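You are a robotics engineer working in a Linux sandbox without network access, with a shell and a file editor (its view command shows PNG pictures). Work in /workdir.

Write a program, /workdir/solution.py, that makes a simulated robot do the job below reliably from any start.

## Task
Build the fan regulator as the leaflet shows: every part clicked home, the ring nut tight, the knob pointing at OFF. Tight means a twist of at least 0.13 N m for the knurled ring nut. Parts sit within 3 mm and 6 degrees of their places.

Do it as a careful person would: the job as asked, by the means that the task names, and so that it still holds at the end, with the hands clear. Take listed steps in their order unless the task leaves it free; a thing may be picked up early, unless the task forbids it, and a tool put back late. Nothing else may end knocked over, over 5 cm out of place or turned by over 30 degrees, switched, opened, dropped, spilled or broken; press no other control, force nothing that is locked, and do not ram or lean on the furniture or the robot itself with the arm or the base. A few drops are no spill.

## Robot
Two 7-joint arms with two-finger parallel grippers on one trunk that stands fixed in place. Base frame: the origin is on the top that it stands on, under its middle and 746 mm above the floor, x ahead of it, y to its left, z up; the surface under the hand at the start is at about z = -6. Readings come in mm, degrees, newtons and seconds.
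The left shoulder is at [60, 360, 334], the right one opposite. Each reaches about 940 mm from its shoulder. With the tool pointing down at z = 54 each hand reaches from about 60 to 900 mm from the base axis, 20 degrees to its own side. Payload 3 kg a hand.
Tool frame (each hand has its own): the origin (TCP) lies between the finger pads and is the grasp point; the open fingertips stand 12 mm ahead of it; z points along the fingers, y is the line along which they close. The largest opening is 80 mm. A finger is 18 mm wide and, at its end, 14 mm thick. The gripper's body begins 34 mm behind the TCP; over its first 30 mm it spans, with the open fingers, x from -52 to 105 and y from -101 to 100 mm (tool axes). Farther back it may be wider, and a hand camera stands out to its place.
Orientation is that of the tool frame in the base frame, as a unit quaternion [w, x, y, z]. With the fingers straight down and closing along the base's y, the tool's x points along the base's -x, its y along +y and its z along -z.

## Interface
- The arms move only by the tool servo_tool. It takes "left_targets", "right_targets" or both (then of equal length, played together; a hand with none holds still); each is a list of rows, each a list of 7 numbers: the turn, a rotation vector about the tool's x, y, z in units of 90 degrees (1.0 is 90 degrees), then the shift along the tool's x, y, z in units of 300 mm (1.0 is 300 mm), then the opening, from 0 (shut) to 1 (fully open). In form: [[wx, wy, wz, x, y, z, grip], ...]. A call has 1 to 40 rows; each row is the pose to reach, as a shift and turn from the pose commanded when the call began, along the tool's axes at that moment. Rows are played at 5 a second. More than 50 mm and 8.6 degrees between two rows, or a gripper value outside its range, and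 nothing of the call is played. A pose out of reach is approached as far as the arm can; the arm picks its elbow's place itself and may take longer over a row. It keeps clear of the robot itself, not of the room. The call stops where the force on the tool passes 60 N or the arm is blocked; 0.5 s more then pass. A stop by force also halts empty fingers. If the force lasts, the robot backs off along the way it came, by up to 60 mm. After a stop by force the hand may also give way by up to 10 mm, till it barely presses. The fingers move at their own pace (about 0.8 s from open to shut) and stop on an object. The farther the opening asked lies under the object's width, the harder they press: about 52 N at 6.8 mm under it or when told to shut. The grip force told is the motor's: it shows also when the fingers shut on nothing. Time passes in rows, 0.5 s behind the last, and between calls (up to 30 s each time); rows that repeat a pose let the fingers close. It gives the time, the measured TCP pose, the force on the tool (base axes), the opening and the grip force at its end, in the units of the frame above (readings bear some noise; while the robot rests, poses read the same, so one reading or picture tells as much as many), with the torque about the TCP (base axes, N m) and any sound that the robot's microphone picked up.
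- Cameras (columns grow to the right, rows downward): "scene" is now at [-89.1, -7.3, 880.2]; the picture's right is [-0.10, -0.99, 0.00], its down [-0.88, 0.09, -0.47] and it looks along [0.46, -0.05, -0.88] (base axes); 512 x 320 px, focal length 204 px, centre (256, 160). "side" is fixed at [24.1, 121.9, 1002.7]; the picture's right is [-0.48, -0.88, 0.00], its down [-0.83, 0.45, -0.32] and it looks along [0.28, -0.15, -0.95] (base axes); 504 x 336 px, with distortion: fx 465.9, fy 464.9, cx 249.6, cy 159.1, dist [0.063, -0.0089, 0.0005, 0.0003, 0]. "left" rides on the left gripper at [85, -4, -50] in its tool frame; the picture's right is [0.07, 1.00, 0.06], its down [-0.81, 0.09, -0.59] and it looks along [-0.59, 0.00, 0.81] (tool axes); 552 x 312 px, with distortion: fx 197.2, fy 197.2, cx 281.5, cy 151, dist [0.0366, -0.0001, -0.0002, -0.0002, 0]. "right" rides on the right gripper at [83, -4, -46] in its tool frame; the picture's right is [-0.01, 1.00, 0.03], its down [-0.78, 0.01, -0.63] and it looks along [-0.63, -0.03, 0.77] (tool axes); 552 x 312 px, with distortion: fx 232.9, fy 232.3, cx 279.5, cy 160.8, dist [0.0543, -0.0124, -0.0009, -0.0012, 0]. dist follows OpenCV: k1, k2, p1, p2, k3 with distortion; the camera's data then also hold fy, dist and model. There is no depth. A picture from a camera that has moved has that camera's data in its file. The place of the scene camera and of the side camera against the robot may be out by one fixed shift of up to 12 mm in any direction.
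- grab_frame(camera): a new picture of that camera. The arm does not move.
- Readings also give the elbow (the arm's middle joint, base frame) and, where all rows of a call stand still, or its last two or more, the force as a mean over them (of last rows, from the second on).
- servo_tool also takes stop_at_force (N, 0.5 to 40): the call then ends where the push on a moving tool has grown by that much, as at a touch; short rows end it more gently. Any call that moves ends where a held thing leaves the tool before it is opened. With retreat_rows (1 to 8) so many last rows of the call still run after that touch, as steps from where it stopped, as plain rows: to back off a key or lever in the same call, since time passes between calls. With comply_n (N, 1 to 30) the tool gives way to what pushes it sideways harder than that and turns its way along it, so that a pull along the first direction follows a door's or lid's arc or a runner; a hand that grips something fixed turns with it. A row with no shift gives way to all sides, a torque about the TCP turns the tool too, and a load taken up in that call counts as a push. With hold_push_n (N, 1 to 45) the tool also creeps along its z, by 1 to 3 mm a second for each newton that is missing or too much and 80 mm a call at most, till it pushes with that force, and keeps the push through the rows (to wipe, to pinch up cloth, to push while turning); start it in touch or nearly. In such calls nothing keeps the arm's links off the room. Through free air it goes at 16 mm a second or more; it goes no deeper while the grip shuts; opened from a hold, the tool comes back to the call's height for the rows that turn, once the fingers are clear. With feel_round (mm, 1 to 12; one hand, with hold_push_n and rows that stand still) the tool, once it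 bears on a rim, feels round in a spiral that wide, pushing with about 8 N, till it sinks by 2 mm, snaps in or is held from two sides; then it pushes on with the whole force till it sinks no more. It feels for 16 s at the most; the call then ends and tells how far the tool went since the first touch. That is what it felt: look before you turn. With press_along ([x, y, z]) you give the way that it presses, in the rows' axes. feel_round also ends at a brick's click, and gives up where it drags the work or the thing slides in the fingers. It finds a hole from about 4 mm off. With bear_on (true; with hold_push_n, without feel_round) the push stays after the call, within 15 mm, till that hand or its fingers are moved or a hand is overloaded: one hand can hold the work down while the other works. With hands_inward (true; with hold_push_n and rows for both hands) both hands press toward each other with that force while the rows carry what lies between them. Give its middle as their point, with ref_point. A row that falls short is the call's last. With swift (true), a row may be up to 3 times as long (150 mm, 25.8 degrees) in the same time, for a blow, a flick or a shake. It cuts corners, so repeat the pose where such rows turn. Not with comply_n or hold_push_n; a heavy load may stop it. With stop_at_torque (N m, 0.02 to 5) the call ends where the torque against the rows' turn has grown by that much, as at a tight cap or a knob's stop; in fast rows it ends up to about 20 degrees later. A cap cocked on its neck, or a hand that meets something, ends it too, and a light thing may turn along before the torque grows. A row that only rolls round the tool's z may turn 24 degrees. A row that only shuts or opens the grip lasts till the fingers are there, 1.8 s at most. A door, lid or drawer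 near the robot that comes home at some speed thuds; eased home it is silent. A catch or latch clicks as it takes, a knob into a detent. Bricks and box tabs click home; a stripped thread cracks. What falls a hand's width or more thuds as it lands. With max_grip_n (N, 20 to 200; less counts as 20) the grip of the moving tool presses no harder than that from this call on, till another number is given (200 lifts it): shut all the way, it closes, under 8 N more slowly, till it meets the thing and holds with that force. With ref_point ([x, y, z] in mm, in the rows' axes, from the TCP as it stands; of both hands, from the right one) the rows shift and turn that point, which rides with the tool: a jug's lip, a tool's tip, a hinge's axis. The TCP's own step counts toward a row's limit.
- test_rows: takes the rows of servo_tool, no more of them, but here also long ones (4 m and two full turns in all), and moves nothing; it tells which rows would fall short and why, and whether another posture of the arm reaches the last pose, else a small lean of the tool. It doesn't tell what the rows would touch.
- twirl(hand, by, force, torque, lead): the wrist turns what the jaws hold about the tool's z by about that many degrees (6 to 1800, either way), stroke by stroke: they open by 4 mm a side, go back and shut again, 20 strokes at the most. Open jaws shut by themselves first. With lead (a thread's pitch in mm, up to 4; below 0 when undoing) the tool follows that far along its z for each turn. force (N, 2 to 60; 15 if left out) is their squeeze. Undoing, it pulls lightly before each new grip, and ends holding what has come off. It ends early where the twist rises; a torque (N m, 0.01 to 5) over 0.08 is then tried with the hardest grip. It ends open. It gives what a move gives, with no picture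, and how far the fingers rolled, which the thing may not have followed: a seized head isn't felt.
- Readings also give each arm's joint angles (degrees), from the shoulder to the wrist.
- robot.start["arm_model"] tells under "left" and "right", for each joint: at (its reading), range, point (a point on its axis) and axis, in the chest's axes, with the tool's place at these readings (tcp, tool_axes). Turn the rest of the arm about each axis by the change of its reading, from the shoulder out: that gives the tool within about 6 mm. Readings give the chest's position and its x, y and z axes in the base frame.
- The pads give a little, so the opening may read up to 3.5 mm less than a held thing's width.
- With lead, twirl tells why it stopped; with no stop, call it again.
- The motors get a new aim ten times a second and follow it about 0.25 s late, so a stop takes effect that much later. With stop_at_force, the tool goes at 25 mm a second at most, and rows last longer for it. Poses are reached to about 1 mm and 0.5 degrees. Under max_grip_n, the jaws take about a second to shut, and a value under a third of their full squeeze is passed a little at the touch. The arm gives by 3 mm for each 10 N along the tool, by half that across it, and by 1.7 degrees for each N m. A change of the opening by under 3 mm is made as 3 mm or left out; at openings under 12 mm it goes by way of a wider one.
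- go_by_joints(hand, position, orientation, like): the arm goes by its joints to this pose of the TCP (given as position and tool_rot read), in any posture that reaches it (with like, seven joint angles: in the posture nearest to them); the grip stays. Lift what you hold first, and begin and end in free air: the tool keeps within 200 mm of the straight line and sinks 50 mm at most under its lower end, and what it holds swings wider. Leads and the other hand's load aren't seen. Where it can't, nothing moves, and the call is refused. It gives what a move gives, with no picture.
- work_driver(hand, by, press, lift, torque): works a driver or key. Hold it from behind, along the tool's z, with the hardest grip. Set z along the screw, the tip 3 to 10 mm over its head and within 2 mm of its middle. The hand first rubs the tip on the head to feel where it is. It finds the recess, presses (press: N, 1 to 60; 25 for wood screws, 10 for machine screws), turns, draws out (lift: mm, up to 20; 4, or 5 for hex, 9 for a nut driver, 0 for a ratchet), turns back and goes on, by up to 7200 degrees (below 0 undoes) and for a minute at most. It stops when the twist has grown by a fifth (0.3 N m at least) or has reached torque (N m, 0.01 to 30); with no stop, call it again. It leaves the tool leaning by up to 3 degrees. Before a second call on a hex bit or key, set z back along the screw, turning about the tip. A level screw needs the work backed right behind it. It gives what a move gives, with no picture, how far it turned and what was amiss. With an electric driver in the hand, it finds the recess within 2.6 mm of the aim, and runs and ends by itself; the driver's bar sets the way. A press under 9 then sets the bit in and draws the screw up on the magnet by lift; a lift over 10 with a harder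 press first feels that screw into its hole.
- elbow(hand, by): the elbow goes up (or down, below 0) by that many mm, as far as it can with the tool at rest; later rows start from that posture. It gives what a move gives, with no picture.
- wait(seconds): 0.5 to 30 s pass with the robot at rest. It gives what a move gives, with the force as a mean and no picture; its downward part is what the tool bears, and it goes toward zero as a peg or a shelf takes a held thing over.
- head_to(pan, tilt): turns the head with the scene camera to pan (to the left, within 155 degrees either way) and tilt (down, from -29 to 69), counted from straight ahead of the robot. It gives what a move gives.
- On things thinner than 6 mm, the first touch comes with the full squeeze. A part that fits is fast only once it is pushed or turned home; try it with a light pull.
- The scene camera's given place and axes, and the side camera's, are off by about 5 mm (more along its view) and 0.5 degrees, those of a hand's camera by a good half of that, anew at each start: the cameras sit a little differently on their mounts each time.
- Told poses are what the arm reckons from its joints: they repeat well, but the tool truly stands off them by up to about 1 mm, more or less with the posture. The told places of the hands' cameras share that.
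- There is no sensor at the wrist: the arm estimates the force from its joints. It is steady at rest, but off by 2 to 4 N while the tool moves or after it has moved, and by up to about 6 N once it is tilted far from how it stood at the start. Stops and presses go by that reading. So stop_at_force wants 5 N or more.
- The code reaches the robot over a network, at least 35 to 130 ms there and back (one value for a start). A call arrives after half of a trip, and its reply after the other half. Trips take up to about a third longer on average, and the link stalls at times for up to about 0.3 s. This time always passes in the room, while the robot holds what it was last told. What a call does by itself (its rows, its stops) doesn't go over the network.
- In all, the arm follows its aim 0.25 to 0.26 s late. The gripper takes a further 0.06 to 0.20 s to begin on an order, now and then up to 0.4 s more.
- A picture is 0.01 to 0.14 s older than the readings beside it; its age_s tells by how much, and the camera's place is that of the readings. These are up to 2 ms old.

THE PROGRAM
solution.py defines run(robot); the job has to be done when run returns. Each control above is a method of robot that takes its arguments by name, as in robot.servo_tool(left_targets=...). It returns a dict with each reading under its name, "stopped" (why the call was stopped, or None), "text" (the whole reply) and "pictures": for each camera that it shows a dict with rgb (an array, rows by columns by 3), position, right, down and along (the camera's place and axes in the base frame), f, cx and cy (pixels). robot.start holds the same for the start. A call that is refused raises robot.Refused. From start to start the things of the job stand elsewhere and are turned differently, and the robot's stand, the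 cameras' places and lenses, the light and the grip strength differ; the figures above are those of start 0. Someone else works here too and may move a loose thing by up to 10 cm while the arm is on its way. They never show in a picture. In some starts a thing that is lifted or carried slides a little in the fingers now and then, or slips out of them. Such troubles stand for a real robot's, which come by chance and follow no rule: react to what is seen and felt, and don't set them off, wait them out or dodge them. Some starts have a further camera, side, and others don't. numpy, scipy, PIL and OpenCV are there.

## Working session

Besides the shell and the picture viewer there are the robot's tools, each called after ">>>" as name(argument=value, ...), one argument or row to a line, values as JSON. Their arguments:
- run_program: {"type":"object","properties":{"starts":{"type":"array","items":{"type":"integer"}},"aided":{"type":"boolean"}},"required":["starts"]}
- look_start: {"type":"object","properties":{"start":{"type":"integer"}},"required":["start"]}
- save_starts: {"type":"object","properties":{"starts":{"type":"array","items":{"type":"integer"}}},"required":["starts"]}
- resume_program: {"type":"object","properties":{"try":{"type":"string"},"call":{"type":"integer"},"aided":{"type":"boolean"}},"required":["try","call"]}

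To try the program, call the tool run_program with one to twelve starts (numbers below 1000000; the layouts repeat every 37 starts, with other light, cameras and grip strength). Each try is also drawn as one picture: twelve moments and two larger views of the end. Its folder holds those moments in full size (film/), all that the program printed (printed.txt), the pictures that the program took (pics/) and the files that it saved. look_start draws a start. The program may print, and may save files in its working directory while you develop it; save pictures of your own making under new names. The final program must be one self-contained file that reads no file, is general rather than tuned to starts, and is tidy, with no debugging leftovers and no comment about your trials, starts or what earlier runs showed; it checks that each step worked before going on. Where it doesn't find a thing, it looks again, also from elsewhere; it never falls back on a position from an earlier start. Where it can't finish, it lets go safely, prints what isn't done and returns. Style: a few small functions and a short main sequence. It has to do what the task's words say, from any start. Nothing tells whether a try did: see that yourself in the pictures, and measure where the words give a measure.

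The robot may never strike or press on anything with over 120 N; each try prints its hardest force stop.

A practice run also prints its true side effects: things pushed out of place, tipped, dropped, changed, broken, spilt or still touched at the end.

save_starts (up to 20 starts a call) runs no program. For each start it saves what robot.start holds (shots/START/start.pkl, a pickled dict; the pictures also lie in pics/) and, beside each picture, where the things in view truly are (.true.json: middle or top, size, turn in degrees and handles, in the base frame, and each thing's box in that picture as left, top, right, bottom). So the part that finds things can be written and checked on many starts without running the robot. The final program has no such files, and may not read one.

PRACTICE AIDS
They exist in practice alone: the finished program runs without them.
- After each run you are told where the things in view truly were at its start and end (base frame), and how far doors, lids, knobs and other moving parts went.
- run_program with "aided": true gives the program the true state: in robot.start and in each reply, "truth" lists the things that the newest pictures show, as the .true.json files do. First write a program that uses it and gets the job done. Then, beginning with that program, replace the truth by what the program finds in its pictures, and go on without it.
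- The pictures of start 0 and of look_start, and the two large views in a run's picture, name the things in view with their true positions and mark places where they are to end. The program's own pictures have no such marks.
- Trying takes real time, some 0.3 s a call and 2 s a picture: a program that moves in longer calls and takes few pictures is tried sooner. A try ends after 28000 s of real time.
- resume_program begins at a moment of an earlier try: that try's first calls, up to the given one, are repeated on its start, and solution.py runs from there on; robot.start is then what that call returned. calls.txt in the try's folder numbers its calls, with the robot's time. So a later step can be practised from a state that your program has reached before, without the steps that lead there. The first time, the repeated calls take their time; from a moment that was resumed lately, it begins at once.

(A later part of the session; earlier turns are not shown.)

```bash
cd /workdir/dev && wc -l *.py | tail -40; cat mkd.sh; cat a_core.py b_fit.py c_kit.py
```

```text
     9 only_nut.py
    41 p1.py
     9 p2.py
    12 p3.py
    12 p4.py
     6 p5.py
    16 p6.py
    11 p7.py
    11 p8.py
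    10 p9.py
    24 rb.py
    10 s1.py
    23 s2.py
    20 s3.py
    16 s4.py
    15 s5.py
    34 smoke.py
    17 st.py
     7 t1.py
    10 tru.py
    12 undef.py
    35 util.py
     5 v1.py
     6 v2.py
    13 v3.py
    14 w1.py
     9 w2.py
    25 w3.py
    29 w4.py
    26 w5.py
    35 x2.py
    41 x3.py
    32 x4.py
    20 x5.py
    31 x6.py
    26 x7.py
    36 x8.py
    62 x9.py
    40 x_nut.py
  3551 total
#!/bin/bash
cd /workdir/dev; cat a_core.py b_fit.py c_kit.py d_move.py e_see.py f_plan.py g_bench.py h_work.py dbg.py > /workdir/solution.py; python undef.py /workdir/solution.py
"""Builds the fan regulator as its leaflet shows.

The hands' cameras find each part by its colour and measure it by fitting its shape to
several pictures. Parts that lie on a side are stood up on the mat, then each is set in its
place and pressed home. Lengths are in mm, angles in degrees, poses are 4 x 4 matrices.
"""
import collections
import contextlib
import copy
import functools
import itertools
import re

import cv2
import numpy as np
from scipy.spatial.transform import Rotation

X, Y, Z = np.eye(3)
log = print  # DEBUG


class Failed(Exception):
    """A step did not work."""


def best(options):
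    """Of pairs of a score and an option, the option that scores highest."""
    return max(options, key=lambda pair: pair[0])[1]


# ---------------------------------------------------------------- geometry

def shift(*offset):
    pose = np.eye(4)
    pose[:3, 3] = offset[0] if len(offset) == 1 else offset
    return pose


def turn(rotvec):
    pose = np.eye(4)
    pose[:3, :3] = cv2.Rodrigues(np.radians(np.asarray(rotvec, float)))[0]
    return pose


def rotvec_of(pose):
    return Rotation.from_matrix(pose[:3, :3]).as_rotvec(degrees=True)


def placed(pose, position):
    """The pose's orientation at another position."""
    return shift(np.asarray(position) - pose[:3, 3]) @ pose


def apply(pose, points):
    return np.asarray(points) @ pose[:3, :3].T + pose[:3, 3]


inv = np.linalg.inv
norm = np.linalg.norm


def unit(v):
    return v / (norm(v, axis=-1, keepdims=True) + 1e-12)


def wrap(angle, about=0.0):
    return (angle - about + 180.0) % 360.0 - 180.0 + about


def bearing(v):
    return np.degrees(np.arctan2(v[1], v[0]))


def angle_between(a, b):
    return np.degrees(np.arccos(np.clip(unit(a) @ unit(b), -1, 1)))


def swing(a, b):
    """The shortest turn that takes direction a to b, as a rotation vector."""
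    return unit(np.cross(a, b)) * angle_between(a, b)


def are_near(a, b, mm, degrees):
    return norm(a[:3, 3] - b[:3, 3]) < mm and norm(rotvec_of(inv(a) @ b)) < degrees


def difference(a, b):
    """The shift and the turn from pose a to b, along the outer axes."""
    return np.r_[b[:3, 3] - a[:3, 3], rotvec_of(b @ inv(a))]


def hand_pose(position, yaw, tilt=0.0):
    """Fingers down, the camera looking along yaw; a positive tilt raises the camera."""
    return shift(position) @ turn(yaw * Z) @ turn((tilt + 180) * Y)


def line(start, goal, step=40.0, share=1.0):
    """Poses from start to goal, or over a share of that way, close enough together to be rows."""
    way, spin = goal[:3, 3] - start[:3, 3], rotvec_of(inv(start) @ goal)
    count = int(max(norm(way) / step, norm(spin) / 7.5)) + 1
    return [shift(way * t) @ start @ turn(spin * t) for t in np.linspace(0, share, count + 1)[1:]]


def through(start, waypoints):
    return [pose for a, b in zip([start] + waypoints, waypoints) for pose in line(a, b)]


# ---------------------------------------------------------------- arms

class View:
    """A picture of a hand's camera, with the tool's pose at that moment."""

    def __init__(self, picture, tool, arm):
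        self.tool, self.arm, self.width = tool, arm, arm.width
        self.rgb = np.asarray(picture["rgb"], np.float32)
        self.focal = np.array([picture["f"], picture.get("fy", picture["f"])])
        self.centre = np.array([picture["cx"], picture["cy"]]) - 0.5
        self.dist = np.asarray(picture.get("dist", np.zeros(5)), float)

    @property
    def camera(self):
        return self.tool @ self.arm.mount

    def project(self, points):
        local = apply(inv(self.camera), points)
        depth = np.maximum(local[..., 2], 1.0)
        x, y = np.clip(local[..., 0] / depth, -2, 2), np.clip(local[..., 1] / depth, -1.2, 1.2)
        k1, k2, p1, p2, k3 = self.dist
        r2 = np.minimum(x * x + y * y, 1.3 * np.sum((self.centre / self.focal) ** 2))
        radial = 1 + r2 * (k1 + r2 * (k2 + r2 * k3))
        bent = [x * radial + 2 * p1 * x * y + p2 * (r2 + 2 * x * x),
                y * radial + 2 * p2 * x * y + p1 * (r2 + 2 * y * y)]
        return np.stack(bent, -1) * self.focal + self.centre

    def rays(self, pixels):
        flat = (np.asarray(pixels, float).reshape(-1, 1, 2) - self.centre) / self.focal
        flat = cv2.undistortPoints(flat, np.eye(3), self.dist)[:, 0]
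        return unit(np.c_[flat, np.ones(len(flat))]) @ self.camera[:3, :3].T

    def on_plane(self, pixels, height):
        rays, eye = self.rays(pixels), self.camera[:3, 3]
        return eye + rays * ((height - eye[2]) / np.minimum(rays[:, 2:], -1e-3))


def camera_pose(picture):
    pose = shift(picture["position"])
    pose[:3, :3] = np.array([picture["right"], picture["down"], picture["along"]]).T
    return pose


class Arm:
    EASY_JOINTS = np.array([[-100, -45, -1, 60, -60, 10, -175], [100, 60, 1, 160, 60, 140, 85]])
    LAST_JOINTS = np.array([[-150, -70, -2, 32, -115, -25, -203], [150, 90, 2, 173, 115, 170, 113]])

    def __init__(self, robot, side, sounds):
        self.robot, self.side, self.sounds = robot, side, sounds
        self.sign = 1 if side == "left" else -1
        model, chest = robot.start["arm_model"][side], robot.start["chest position"]
        self.links = list(zip(np.add(model["point"], chest), np.array(model["axis"]), model["at"]))
        self.shoulder = self.links[0][0]
        self.opening, self.load = 80.0, None
        self.note(robot.start)
        self.first_pose = self.pose
        self.mount = self.told_mount = inv(self.pose) @ camera_pose(robot.start["pictures"][side])

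    def call(self, control, **arguments):
        try:
            return self.note(getattr(self.robot, control)(**arguments))
        except self.robot.Refused as refusal:
            raise Failed(f"the robot refused a call ({refusal})") from refusal

    def note(self, reply):
        w, x, y, z = reply[self.side + "_tool_rot"]
        self.pose = shift(reply[self.side + "_position"])
        self.pose[:3, :3] = Rotation.from_quat([x, y, z, w]).as_matrix()
        self.width = reply[self.side + "_width"]
        self.force = np.array(reply[self.side + "_contact_force"])
        self.joints = np.array(reply[self.side + "_joint angles"])
        self.elbow = np.array(reply[self.side + "_elbow"])
        self.sounds += re.findall(r"\w+", str(reply.get("heard") or ""))
        self.reply = reply  # DEBUG
        return reply

    @property
    def position(self):
        return self.pose[:3, 3]

    def look(self):
        reply = self.robot.grab_frame(camera=self.side)
        picture = reply["pictures"][self.side]
        return View(picture, camera_pose(picture) @ inv(self.told_mount), self)

    def rows(self, poses):
        rows, spin = [], np.zeros(3)
        for step in inv(self.pose) @ np.array(poses):
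            short = rotvec_of(step)
            spin = min(short, short - 360 * unit(short), key=lambda option: norm(option - spin))
            rows.append(np.r_[spin / 90, step[:3, 3] / 300, self.opening / 80].tolist())
        return {self.side + "_targets": rows}

    def play(self, poses, **options):
        """Runs through the poses; tells whether something stopped the arm."""
        for first in range(0, len(poses), 30):
            batch = line(self.pose, poses[first]) + poses[first + 1:first + 30]
            if self.call("servo_tool", **self.rows(batch[:40]), **options)["stopped"]:
                return True
        return False

    def is_at(self, pose, mm, degrees):
        return are_near(self.pose, pose, mm, degrees)

    def move(self, goal, step=40.0, **options):
        return self.play(line(self.pose, goal, step), **options)

    def settle(self, goal):
        """Takes out what is left of the way to the goal, bit by bit because short moves overshoot."""
        for _ in range(4):
            if not self.is_at(goal, 0.5, 0.5):
                self.play(line(self.pose, goal, share=0.6))

    def wait(self):
        self.call("wait", seconds=0.5)

    def set_opening(self, opening, **options):
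        self.opening = float(np.clip(opening, 0, 80))
        self.play([self.pose], **options)

    def can_follow(self, poses):
        poses = poses[::-(len(poses) // 40 + 1)][::-1]
        try:
            reply = self.robot.test_rows(**self.rows(poses))
        except self.robot.Refused as refusal:
            log("   refused", refusal)  # DEBUG
            return False
        if "fall short" in reply["text"]: log("   short", self.side, poses[-1][:3, 3], self.posture(poses[-1]), len(poses), reply["text"].split("(")[1][:70])  # DEBUG
        return "fall short" not in reply["text"]

    def raise_elbow(self):
        """The elbow drifts sideways as the wrist turns; this brings it up again."""
        out = apply(self.pose, -150 * Z) - self.shoulder
        if abs(unit(np.cross(out, Z)) @ (self.elbow - self.shoulder)) > 90:
            self.call("elbow", hand=self.side, by=150)

    def forward(self, joints):
        """The tool's pose at these joint angles, how it moves with each of them, and the elbow's place."""
        pose, points, axes = np.eye(4), [], []
        for (point, axis, first), angle in zip(self.links, joints):
            points.append(apply(pose, point))
            axes.append(pose[:3, :3] @ axis)
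            pose = pose @ shift(point) @ turn((angle - first) * axis) @ shift(-point)
        pose = pose @ self.first_pose
        return pose, np.c_[np.radians(np.cross(axes, pose[:3, 3] - points)), axes].T, points[3]

    def step_toward(self, joints, pose, moving=1):
        """The least turn of the moving joints that takes the tool toward the pose, and how far off it was."""
        reached, slopes, _ = self.forward(joints)
        slopes, error = slopes * moving, difference(reached, pose)
        step = np.linalg.solve(slopes.T @ slopes + 1e-3 * np.eye(7), slopes.T @ error)
        return step * 30 / max(abs(step).max(), 30), norm(error)

    def postures_along(self, poses):
        """The joint angles that the arm will pick by itself as it runs through the poses."""
        joints = self.joints
        for pose in np.repeat(poses, 2, 0):
            joints = joints + self.step_toward(joints, pose)[0]
            yield joints

    def posture(self, pose):
        """The joint angles that reach the pose with the elbow up, or None."""
        heading = bearing(apply(pose, -150 * Z) - self.shoulder)
        yaw = bearing(-(turn(swing(pose[:3, 2], -Z)) @ pose)[:3, 0])
        joints = np.array([-self.sign * heading, 25, 0, 120, 0, 45, self.sign * (yaw - heading)])
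        for _ in range(14):
            step, error = self.step_toward(joints, pose, np.arange(7) != 2)
            if error < 0.3:
                return np.r_[joints[:6], wrap(joints[6], -45)]
            joints = joints + step
        return None

    def strain(self, pose):
        """Zero for an easy pose, about one at a joint's limit, infinite beyond."""
        joints = self.posture(pose)
        if joints is None:
            return np.inf
        used = np.maximum((joints - self.EASY_JOINTS) / (self.LAST_JOINTS - self.EASY_JOINTS), 0)
        return np.sum(used ** 2) if used.max() < 1 else np.inf

    def sweep(self, start, goal):
        """Poses from start to goal with the joints turning evenly, so that none runs into a limit."""
        first, last = self.posture(start), self.posture(goal)
        if first is None or last is None:
            return line(start, goal)
        fine = [self.forward(joints)[0] for joints in np.linspace(first, last, int(abs(last - first).max() / 1.5) + 2)]
        poses = [start]
        for pose, beyond in zip(fine, fine[1:]):
            if len(line(poses[-1], beyond)) > 1:
                poses.append(pose)
        return poses[1:] + [goal]

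# ---------------------------------------------------------------- shapes

def outline(width, depth, radius=0.0, x=0.0, y=0.0):
    """The corners of a rectangle with rounded corners, anticlockwise."""
    steps = np.linspace(0, 90, 7 if radius > 5 else 4) if radius else np.zeros(1)
    steps = steps[:-1] if 2 * radius == width else steps
    corners = []
    for quarter, signs in enumerate([(1, 1), (-1, 1), (-1, -1), (1, -1)]):
        arc = np.radians(90 * quarter + steps)
        middle = np.multiply(signs, [width / 2 - radius, depth / 2 - radius]) + [x, y]
        corners.append(middle + radius * np.c_[np.cos(arc), np.sin(arc)])
    return np.vstack(corners)


def circle(diameter, x=0.0, y=0.0):
    return outline(diameter, diameter, diameter / 2, x, y)


def ring(corners, height):
    return np.c_[corners, np.full(len(corners), height)]


def rim_edges(corners, face, sides, spacing):
    """Edge samples round a rim: point, direction, both faces' normals, whether it is sharp."""
    steps = np.roll(corners, -1, 0) - corners
    run = np.r_[0, np.cumsum(norm(steps, axis=1))]
    count = max(int(run[-1] / spacing), 8)
    for along in (np.arange(count) + 0.5) * run[-1] / count:
        i = np.searchsorted(run, along) - 1
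        if len(corners) > 4 or min(along - run[i], run[i + 1] - along) > 0.8:
            yield np.r_[corners[i] + unit(steps[i]) * (along - run[i]), unit(steps[i]), face, sides[i], 1]


def upright_edges(lower, upper, sides, spacing):
    count = int(norm(upper[0] - lower[0]) / spacing)
    for (i, rise), k in itertools.product(enumerate(upper - lower), range(count)):
        yield np.r_[lower[i] + rise * (k + 0.5) / count, unit(rise), sides[i - 1], sides[i], len(lower) == 4]


class Shape:
    """Upright convex solids (outline, bottom, top, optional taper) and lines (outline, height) on top faces."""

    def __init__(self, solids, lines=(), spacing=1.5):
        self.edges, self.hulls, self.corners = [], [], []
        for solid in solids:
            self.add(spacing, *solid)
        for corners, height in lines:
            self.edges += rim_edges(ring(corners, height), Z, [Z] * len(corners), spacing)
        self.edges = np.array(self.edges)
        self.low, self.high = np.vstack(self.corners).min(0), np.vstack(self.corners).max(0)

    def add(self, spacing, corners, bottom, top, taper=1.0):
        lower, upper = ring(corners, bottom), ring(taper * corners, top)
        sides = unit(np.cross(np.roll(lower, -1, 0) - lower, upper - lower))
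        self.edges += [*rim_edges(upper, Z, sides, spacing), *rim_edges(lower, -Z, sides, spacing),
                       *upright_edges(lower, upper, sides, spacing)]
        self.hulls.append((np.vstack([sides, Z, -Z]), np.r_[np.sum(sides * lower, 1), top, -bottom]))
        self.corners.append(np.vstack([lower, upper]))

    def distance(self, points):
        """Roughly how far each point is outside the shape."""
        return np.min([(points @ normals.T - offsets).max(-1) for normals, offsets in self.hulls], 0)

    def hides(self, eye, points, margin):
        """Which points the shape, grown by the margin, hides from the eye."""
        hidden = np.zeros(len(points), bool)
        for normals, offsets in self.hulls:
            rate = (points - eye) @ normals.T + 1e-9
            reach = (offsets + margin - normals @ eye) / rate
            hidden |= np.where(rate < 0, reach, 0).max(1) < np.where(rate > 0, reach, 1).min(1)
        return hidden

    def seen_edges(self, eye):
        """The edge samples that show from the eye, and which of them lie on the silhouette."""
        points, sight = self.edges[:, :3], unit(eye - self.edges[:, :3])
        first, second = (np.sum(sight * self.edges[:, k:k + 3], 1) for k in (6, 9))
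        outer = (first > 0) != (second > 0)
        seen = outer | (np.minimum(first, second) > 0.2) & (self.edges[:, 12] > 0)
        seen[seen] = ~self.hides(eye, points[seen], -0.1)
        return self.edges[seen], outer[seen]


class Thing:
    """A shape at a pose and a scale."""

    def __init__(self, shape, pose, scale=1.0):
        self.shape, self.pose, self.scale = shape, pose, scale

    def at(self, pose):
        return Thing(self.shape, pose, self.scale)

    def like(self, shape):
        return Thing(shape, self.pose, self.scale)

    @property
    def position(self):
        return self.pose[:3, 3]

    def outer(self, points):
        return apply(self.pose, np.multiply(points, self.scale))

    def inner(self, points):
        return apply(inv(self.pose), points) / self.scale

    def frame(self, *offset):
        """The pose at a point of the shape."""
        return placed(self.pose, self.outer(np.hstack(offset)))

    def corners(self):
        return self.outer(np.vstack(self.shape.corners))

    def distance(self, points):
        return self.shape.distance(self.inner(points)) * self.scale

    def hides(self, eye, points, margin=1.0):
        return self.shape.hides(self.inner(eye), self.inner(points), margin)


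FINGER = Shape([(outline(18, 14, y=7), -6, 12), (outline(20, 13, y=14), -16, -6),
                (outline(21, 18, y=18), -36, -16)], spacing=3)


def fingers(tool, width):
    return [Thing(FINGER, tool @ turn(flip * Z) @ shift(width / 2 * Y)) for flip in (0, 180)]


# ---------------------------------------------------------------- fitting shapes to pictures

def sample(image, pixels):
    flat = np.asarray(pixels, np.float32).reshape(-1, pixels.shape[-2], 2)
    values = cv2.remap(image, flat, None, cv2.INTER_LINEAR, borderMode=cv2.BORDER_REPLICATE)
    return values.reshape(pixels.shape[:-1] + image.shape[2:])


def in_sight(view, points, others=()):
    """Which points are in the picture and not behind the fingers or other things."""
    pixels = view.project(points)
    seen = np.all((pixels > 4) & (pixels < np.array(view.rgb.shape[1::-1]) - 5), 1)
    for thing in [*fingers(view.tool, view.width), *others]:
        seen[seen] = ~thing.hides(view.camera[:3, 3], points[seen])
    return seen


def edge_normals(view, thing, edges):
    """Where the edge samples fall in the picture, and the directions across them there."""
    pixels = view.project(thing.outer(edges[:, :3]))
    along = unit(view.project(thing.outer(edges[:, :3] + 0.5 * edges[:, 3:6])) - pixels)
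    return pixels, along[:, ::-1] * [1, -1]


def contrast_of(step):
    """The size of a step in colour, a change of hue counting for more than one of brightness."""
    return norm(step - 0.5 * step.mean(-1, keepdims=True), axis=-1)


def slid(view, pixels, normals, reach):
    """The edge samples shifted and enlarged together, within reach, to lie best on the picture's edges."""
    spread = pixels - pixels.mean(0)
    ways = np.stack([0 * pixels + [1, 0], 0 * pixels + [0, 1], spread / max(abs(spread).max(), 8 * reach)], -1)
    amounts = np.array(list(itertools.product(np.linspace(-reach, reach, 11), repeat=3)))
    some = slice(None, None, len(pixels) // 200 + 1)
    places, across = pixels[some] + np.moveaxis(ways[some] @ amounts.T, -1, 0), normals[some] * max(reach / 7, 1)
    step = sample(view.rgb, places + across) - sample(view.rgb, places - across)
    return pixels + ways @ amounts[np.argmax(np.sqrt(contrast_of(step)).sum(1))]


def match_edges(view, thing, reach, others):
    """For each edge sample in sight: its point, the picture's edge within reach of it, its normal and contrast."""
    edges, _ = thing.shape.seen_edges(thing.inner(view.camera[:3, 3]))
    edges = edges[in_sight(view, thing.outer(edges[:, :3]), others)]
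    pixels, normals = edge_normals(view, thing, edges)
    if not len(edges):
        return edges[:, :3], pixels, normals, np.zeros(0)
    if reach > 4:
        pixels, reach = slid(view, pixels, normals, reach), 2.5
    offsets = np.arange(-reach - 1.25, reach + 1.26, 0.25)
    lines = pixels[:, None] + offsets[:, None] * normals[:, None]
    beside = (normals[:, ::-1] * [1, -1])[:, None]
    profile = sum(sample(view.rgb, lines + k * beside) for k in (-1, 0, 1)) / 3
    contrast, offsets = cv2.GaussianBlur(contrast_of(profile[:, 6:] - profile[:, :-6]), (5, 1), 1.2), offsets[3:-3]
    before, middle, after = contrast[:, :-2], contrast[:, 1:-1], contrast[:, 2:]
    peaks = np.where((middle >= before) & (middle > after), middle, 0)
    peak = np.arange(len(edges)), np.argmax(peaks * np.exp(-(offsets[1:-1] / reach) ** 2), 1)
    fine = (after[peak] - before[peak]) / np.maximum(2 * middle[peak] - before[peak] - after[peak], 1e-3)
    offset = offsets[1:-1][peak[1]] + 0.125 * np.clip(fine, -1, 1)
    return edges[:, :3], pixels + offset[:, None] * normals, normals, peaks[peak]


def nudged(pose, change):
    """The pose shifted and turned about its own origin, both along the outer axes."""
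    return placed(turn(change[3:6]) @ pose, pose[:3, 3] + change[:3])


def fit(thing, views, slack, reaches=(4, 3, 2, 1.5, 1.5), others=()):
    """Moves a thing onto its edges in the views; gives it and the share of its edges that were found.

    The slack tells how far each of these may be off: position (3), turn (3), and optionally
    scale (1) and the camera's position (3) and turn (3) on the hand, which is then corrected.
    """
    slack = np.r_[slack, np.zeros(13 - len(slack))]
    arm, mount, state = views[0].arm, views[0].arm.mount, np.zeros(13)

    def changed(state):
        change = state * slack
        arm.mount = nudged(mount, change[7:])
        return Thing(thing.shape, nudged(thing.pose, change), thing.scale + change[6])

    def misses(state):
        moved = changed(state)
        return np.concatenate([np.sum((view.project(moved.outer(points)) - found) * normals, 1)
                               for view, (points, found, normals, _) in zip(views, matches)])

    for reach in reaches:
        moved = changed(state)
        matches = [match_edges(view, moved, reach, others) for view in views]
        trust = np.clip(np.concatenate([match[3] for match in matches]) / 12, 0, 1) ** 2
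        miss = misses(state)
        slopes = np.stack([(misses(state + 0.01 * axis) - miss) / 0.01 if free else 0 * miss
                           for axis, free in zip(np.eye(13), slack)], 1)
        step = np.zeros(13)
        for _ in range(6):
            weighted = slopes.T * trust / (1 + ((miss + slopes @ step) / (0.3 * reach)) ** 2)
            step = -np.linalg.solve(weighted @ slopes + np.eye(13), weighted @ miss + state)
        state = state + step
    found = np.sqrt(trust) * np.exp(-(misses(state) / 0.8) ** 2)
    fit.debug = misses(state), trust, matches  # DEBUG
    return changed(state), found.sum() / max(len(found), 20)



# ---------------------------------------------------------------- the kit
# Sizes are nominal; the kit's true scale is measured. The nest's frame has its origin on the
# mat under the base's middle, x along the base to the robot's right and y toward the leaflet.

class Part:
    """A part of the kit.

    The seat is its place in the nest's frame, and free is how much of its foot the fingers
    must leave free there. Its outline looks the same after each of the turns; its marks
    (middle, half breadth, half length) then tell which way round it is.
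    """

    def __init__(self, name, colours, shape, seat, free, turns=(), marks=(), lead=12):
        self.name, self.colours, self.shape, self.free, self.lead = name, colours, shape, free, lead
        self.seat, self.marks = np.array(seat, float), np.array(marks)
        self.round = len(shape.corners[0]) == 48
        self.size = np.ptp(shape.corners[0], axis=0)
        self.small = self.size.max() < 40
        self.middle = self.size[2] / 2 * Z
        self.ways_round = spins(2 if self.small and not self.round else 1)
        self.turns = np.array([shift(self.middle) @ pose @ shift(-self.middle) for pose in turns])


def spins(count):
    return [turn(360 * k / count * Z) for k in range(count)]


def block(name, colour, size, x, marks=None):
    """A block for a pocket of the board. Unless it has other marks, labels lie near its top."""
    width, depth, height = size
    labels = [((side * width / 2, 0, height - 5), 3.2 * Z, -6 * side * Y) for side in (1, -1)]
    return Part(name, [colour], Shape([(outline(width, depth), 0, height)], spacing=1.2),
                (x, 0, 14), 7.5, FLIPS, marks or labels)


FLIPS = [np.eye(4), turn(180 * X)]

# A colour: hue and how far off it may be, least and most saturation, least and most lightness.
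ANY = (-9, 9)
GREEN, BLUE = (170, 40, 0.2, 9, *ANY), (245, 30, 0.33, 9, *ANY)
YELLOW, BRASS = (80, 17, 0.5, 9, -0.6, 9), (77, 15, 0.45, 9, *ANY)
RED, BROWN, MAROON = (25, 29, 0.4, 9, *ANY), (42, 25, 0.22, 1.2, -9, 0.4), (15, 30, 0.12, 0.9, -9, 0.4)
WHITE, BLACK, GLARE = (0, 180, 0, 0.42, -0.1, 9), (0, 180, 0, 0.28, -9, 0.2), (0, 180, 0, 0.8, 0.35, 9)

POCKETS = [(-45, 10, 22), (-27, 12, 27), (0, 26, 30), (24, 8, 18), (36.5, 9, 32), (50, 10, 20)]
BOARD = Part("circuit board", [GREEN], Shape(
    [(outline(116, 48, 2), 0, 6)],
    [(outline(w + 0.3, d + 0.3, x=x), 6) for x, w, d in POCKETS] + [(circle(4, x, 19), 6) for x in (-50, 50)],
    spacing=2), (0, 0, 12), 0.6, spins(2), [((x, 19, 6), 3 * Y, -4 * X) for x in (-50, 50)])
SWITCH = Part("rotary switch", [BROWN, BRASS], Shape(
    [(outline(26, 30), 0, 18), (circle(9), 18, 37), (circle(6), 37, 51)]), (0, 0, 14), 7.5)
LARGE = block("large capacitor", YELLOW, (11.6, 26.6, 19), -27)
MEDIUM = block("medium capacitor", BLUE, (9.6, 21.6, 17), -45)
SMALL = block("small capacitor", RED, (7.6, 17.6, 15), 24)
RESISTOR = block("ceramic resistor", WHITE, (9, 32, 16), 36.5)
TERMINAL = block("terminal block", GREEN, (10, 20, 15), 50, [(15.3 * Z, 3.2 * X, 7 * Y)])
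COVER = Part("cover", [WHITE], Shape(
    [(outline(128, 58, 4), 0, 30), (circle(3.5, -20, -20), 30, 33)], [(circle(10.5), 30)],
    spacing=2), (0, 0, 8.3), 16, spins(2), [((-20, -20, 31), 5 * X, 4 * Y)], lead=33)
DIAL = Part("dial plate", [MAROON], Shape(
    [(outline(54, 54, 5), 0, 4)], [(circle(10), 4), (circle(4, -20, -20), 4)]),
    (0, 0, 38.6), 0.5, spins(4), [((0, 20.5, 4), 4 * Y, -7 * X), ((-20, -20, 4), 3 * X, 3 * Y)], lead=32)
NUT = Part("ring nut", [BRASS], Shape([(circle(23.6), 0, 7)], [(circle(10), 6.8)], spacing=1.2),
           (0, 0, 43), 1.2, lead=28)
KNOB = Part("knob", [BLACK], Shape([(circle(30), 0, 18, 0.94)], [(outline(2.4, 11.6, y=7.1), 18.2)]),
            (0, 0, 52.7), 2, [flip @ spin for flip in FLIPS for spin in spins(48)], [((0, 7.2, 18.2), 3.6 * X, 4 * Y)], lead=17)
PARTS = [BOARD, SWITCH, SMALL, MEDIUM, LARGE, TERMINAL, RESISTOR, COVER, DIAL, NUT, KNOB]

SIDES = list(itertools.product((1, -1), (1, -1)))
NEST = Shape([(outline(128, 58, 4), 0, 8), (outline(120.5, 51.5, 2), 8, 12)]
             + [(circle(3.5, x, 19), 12, 19.3) for x in (-50, 50)]
             + [(outline(32, 9.6, y=35.1 * v), 0, 6.2) for v in (1, -1)]
             + [(outline(9.6, 14.6, x=70.2 * u), 0, 6.2) for u in (1, -1)]
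             + [(outline(9.6, 24.5, x=70.2 * u, y=27.65 * v), 0, 6.2) for u, v in SIDES]
             + [(outline(24.6, 9.6, x=62.7 * u, y=35.1 * v), 0, 6.2) for u, v in SIDES], spacing=2.5)
MAT = Shape([(outline(700, 250, y=-10), -12, 0)], spacing=8)
RESTS = Shape([(outline(8, 56, x=x, y=40), 0, 12) for x in (-245, -185)]
              + [(outline(30, 30, x=285, y=52), 0, 12)], spacing=500)
TABLE = Shape([(outline(4000, 4000), -500, -12)], spacing=500)
HEADROOM = Shape([(outline(4000, 4000), -500, 45)], spacing=500)
WALLS = Shape([(outline(400, 4000, x=x), 0, 2000) for x in (-920, 920)] + [(outline(4000, 400, y=610), 0, 2000)],
              spacing=500)
LEAFLET = Shape([(outline(420, 297, y=148.5), -3, 0)], spacing=8)
LEAFLET_ROOM = Shape([(outline(430, 320, y=148.5), -160, 3)], spacing=500)
LEAFLET_LEAN = 60.0

# The robot's trunk and the room that it keeps round its arms' feet, in the base frame; and their flat plates.
STAND = Shape([(circle(120), -20, 20), (circle(80), 0, 900)]
              + [(circle(178, 60, 360 * v), 0, 450) for v in (1, -1)]
              + [(circle(198, 60, 360 * v), 40, 85) for v in (1, -1)], spacing=500)
PLATES = Shape([(outline(259, 190, x=29.5, y=355 * v), -20, 0) for v in (1, -1)], spacing=500)
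```

```bash
cd /workdir/dev && cat d_move.py
```

```text
# ---------------------------------------------------------------- moving about

def box_points(low, high, spacing):
    """Points over the surface of a box."""
    axes = [np.linspace(a, b, int(np.ceil((b - a) / spacing)) + 1) for a, b in zip(low, high)]
    points = np.stack(np.meshgrid(*axes), -1).reshape(-1, 3)
    return points[np.any((points == low) | (points == high), 1)]


FINGER_POINTS = np.vstack([box_points(c.min(0), c.max(0), 3.6) for c in FINGER.corners])
BODY_POINTS = np.vstack([box_points([-24, -103, -60], [24, 103, -32], 7),
                         box_points([-34, -103, -100], [34, 103, -70], 30),
                         box_points([-52.5, -20, -80], [-24, 20, -45], 12),
                         *[np.c_[circle(124)[::2], np.full(12, z)] for z in range(-105, -300, -45)]])
CAMERA_POINTS = box_points([-24, -16, -28], [24, 16, 1], 10)


def hand_points(arm, tool, opening):
    return np.vstack([finger.outer(FINGER_POINTS) for finger in fingers(tool, opening)]
                     + [apply(tool, BODY_POINTS), apply(tool @ arm.mount, CAMERA_POINTS)])


def is_clear(points, obstacles, margin):
    for thing in obstacles:
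        local = thing.inner(points)
        near = (local > thing.shape.low - margin) & (local < thing.shape.high + margin)
        near = near[:, 0] & near[:, 1] & near[:, 2]
        if near.any() and thing.shape.distance(local[near]).min() < margin:
            return False
    return True


def raised(pose, height):
    return shift(max(height - pose[2, 3], 0) * Z) @ pose


def routes(arm, goal, obstacles):
    """Clear ways to the goal: up, across and down, the shortest first."""
    hub = hand_pose([370, 200 * arm.sign, 0], -35 * arm.sign)
    for lift, stops in [(0, []), (40, []), (90, []), (90, [hub]), (200, []), (200, [hub]), (330, [hub])]:
        height = min(arm.position[2], goal[2, 3], 150) + lift
        corners = [raised(pose, height) for pose in [arm.pose, *stops, goal]]
        across = [pose for a, b in zip(corners, corners[1:]) for pose in arm.sweep(a, b)]
        if all(is_clear(swept_points(arm, pose), obstacles, 9) for pose in across[:-1]):
            yield through(arm.pose, [corners[0], *across, goal])


def swept_points(arm, tool):
    points = hand_points(arm, tool, max(arm.width, arm.opening))
    return np.vstack([points, apply(tool, arm.load.outer(arm.load.shape.edges[::3, :3]))]) if arm.load else points


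def suits_elbow(arm, path, walls):
    """Whether the elbow stays up and off the walls along the path."""
    postures = np.array(list(arm.postures_along(path)))
    elbows = np.array([arm.forward(joints)[2] for joints in postures[::2]])
    return (abs(postures[:, 2]).max() < max(abs(arm.joints[2]) + 20, 80)
            and all(wall.distance(elbows).min() > min(wall.distance(elbows[0]) - 5, 135) for wall in walls))


def travel(bench, arm, goal, onward=()):
    """Takes the hand to the goal if it can get there and on through the onward poses."""
    arm.raise_elbow()
    for path in itertools.islice(routes(arm, goal, bench.airspace()), 4):
        whole = path + through(goal, list(onward))
        if not suits_elbow(arm, whole, bench.walls): log("   ELBOW", arm.side, arm.joints, goal[:3, 3], arm.posture(goal), list(arm.postures_along(whole))[-1].round())  # DEBUG
        if suits_elbow(arm, whole, bench.walls) and arm.can_follow(whole):
            if arm.play(path):
                log("   stopped", arm.reply["stopped"][:120], arm.position, arm.joints)  # DEBUG
                raise Failed("the arm was stopped on its way")
            if arm.is_at(goal, 15, 8) and not arm.is_at(goal, 1.5, 1):
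                arm.wait()
                arm.settle(goal)
            if not arm.is_at(goal, 5, 3): log("   travel missed", arm.side, goal[:3, 3], arm.position, arm.joints, arm.reply["stopped"])  # DEBUG
            return arm.is_at(goal, 5, 3)
    return False


PARKED = [10, -2, 0, 48, 0, 134, 10]


def park(bench, arm):
    """Raises the arm high above everything, where it can untwist without swinging."""
    home = arm.forward(PARKED)[0]
    arrived = arm.is_at(home, 50, 3) or travel(bench, arm, shift(-40 * Z) @ home)
    if not arrived:
        log("   PARK BY JOINTS", arm.side, arm.position, arm.joints)  # DEBUG
        arm.move(raised(arm.pose, 300))
    if not arrived or abs(arm.joints - PARKED)[::2].max() > 20:
        before = arm.joints  # DEBUG
        arm.call("go_by_joints", hand=arm.side, position=home[:3, 3].tolist(), orientation=[0, 0, 1, 0], like=PARKED)
        log("   untwist", arm.side, before.round(), "UNWIND ODD %s" % arm.joints if abs(arm.joints - PARKED).max() > 8 else "")  # DEBUG


Viewpoint = collections.namedtuple("Viewpoint", "cost arm pose sight wrist")


def viewpoints(arm, target, ceiling):
    """Poses above the ceiling from which the hand's camera sees the target."""
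    inward = unit(np.cross(target - arm.shoulder, Z))
    points = hand_points(arm, np.eye(4), 80)
    for yaw, lean, tilt in itertools.product(range(0, 360, 30), (0, -20, -40, 20), (0, 25)):
        pose = shift(target) @ turn(lean * inward) @ hand_pose([0, 0, 0], yaw, tilt) @ shift(-arm.mount[:3, 3])
        sight = (pose @ turn(-(34 + tilt / 3) * Y))[:3, 2]
        distance = max((apply(pose, points)[:, 2].min() - ceiling) / sight[2], 135)
        pose = shift(-distance * sight) @ pose
        strain = arm.strain(pose) if distance < 240 and sight[2] < -0.55 else np.inf
        if strain < 1.5:
            yield Viewpoint(strain + (abs(lean) + tilt + distance) / 100, arm, pose, sight, arm.posture(pose)[6])


def look_around(bench, arms, target, count=3):
    """Pictures of the target from different sides."""
    obstacles, views, taken = bench.obstacles(), [], []
    tall = [thing for thing in obstacles if thing.distance(target) > 8]
    options = [option for arm in arms for option in viewpoints(arm, target, bench.ceiling(target))
               if not any(thing.hides(target - 150 * option.sight, np.array([target]), 5)[0] for thing in tall)
               and is_clear(hand_points(arm, option.pose, 80), obstacles, 10)]

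    def cost(option):
        likeness = sum(max(1 - angle_between(option.sight, sight) / 50, 0) for sight in taken)
        return option.cost + 2.5 * likeness + abs(option.wrist - option.arm.joints[6]) / 600 + 2 * (option.arm is not bench.active)

    for _ in range(min(len(options), 25)):
        options.sort(key=cost)
        option = options.pop(0)
        option.arm.opening = 80
        if bench.go(option.arm, option.pose):
            views.append(option.arm.look())
            taken.append(option.sight)
        if len(views) == count:
            break
    return views
```

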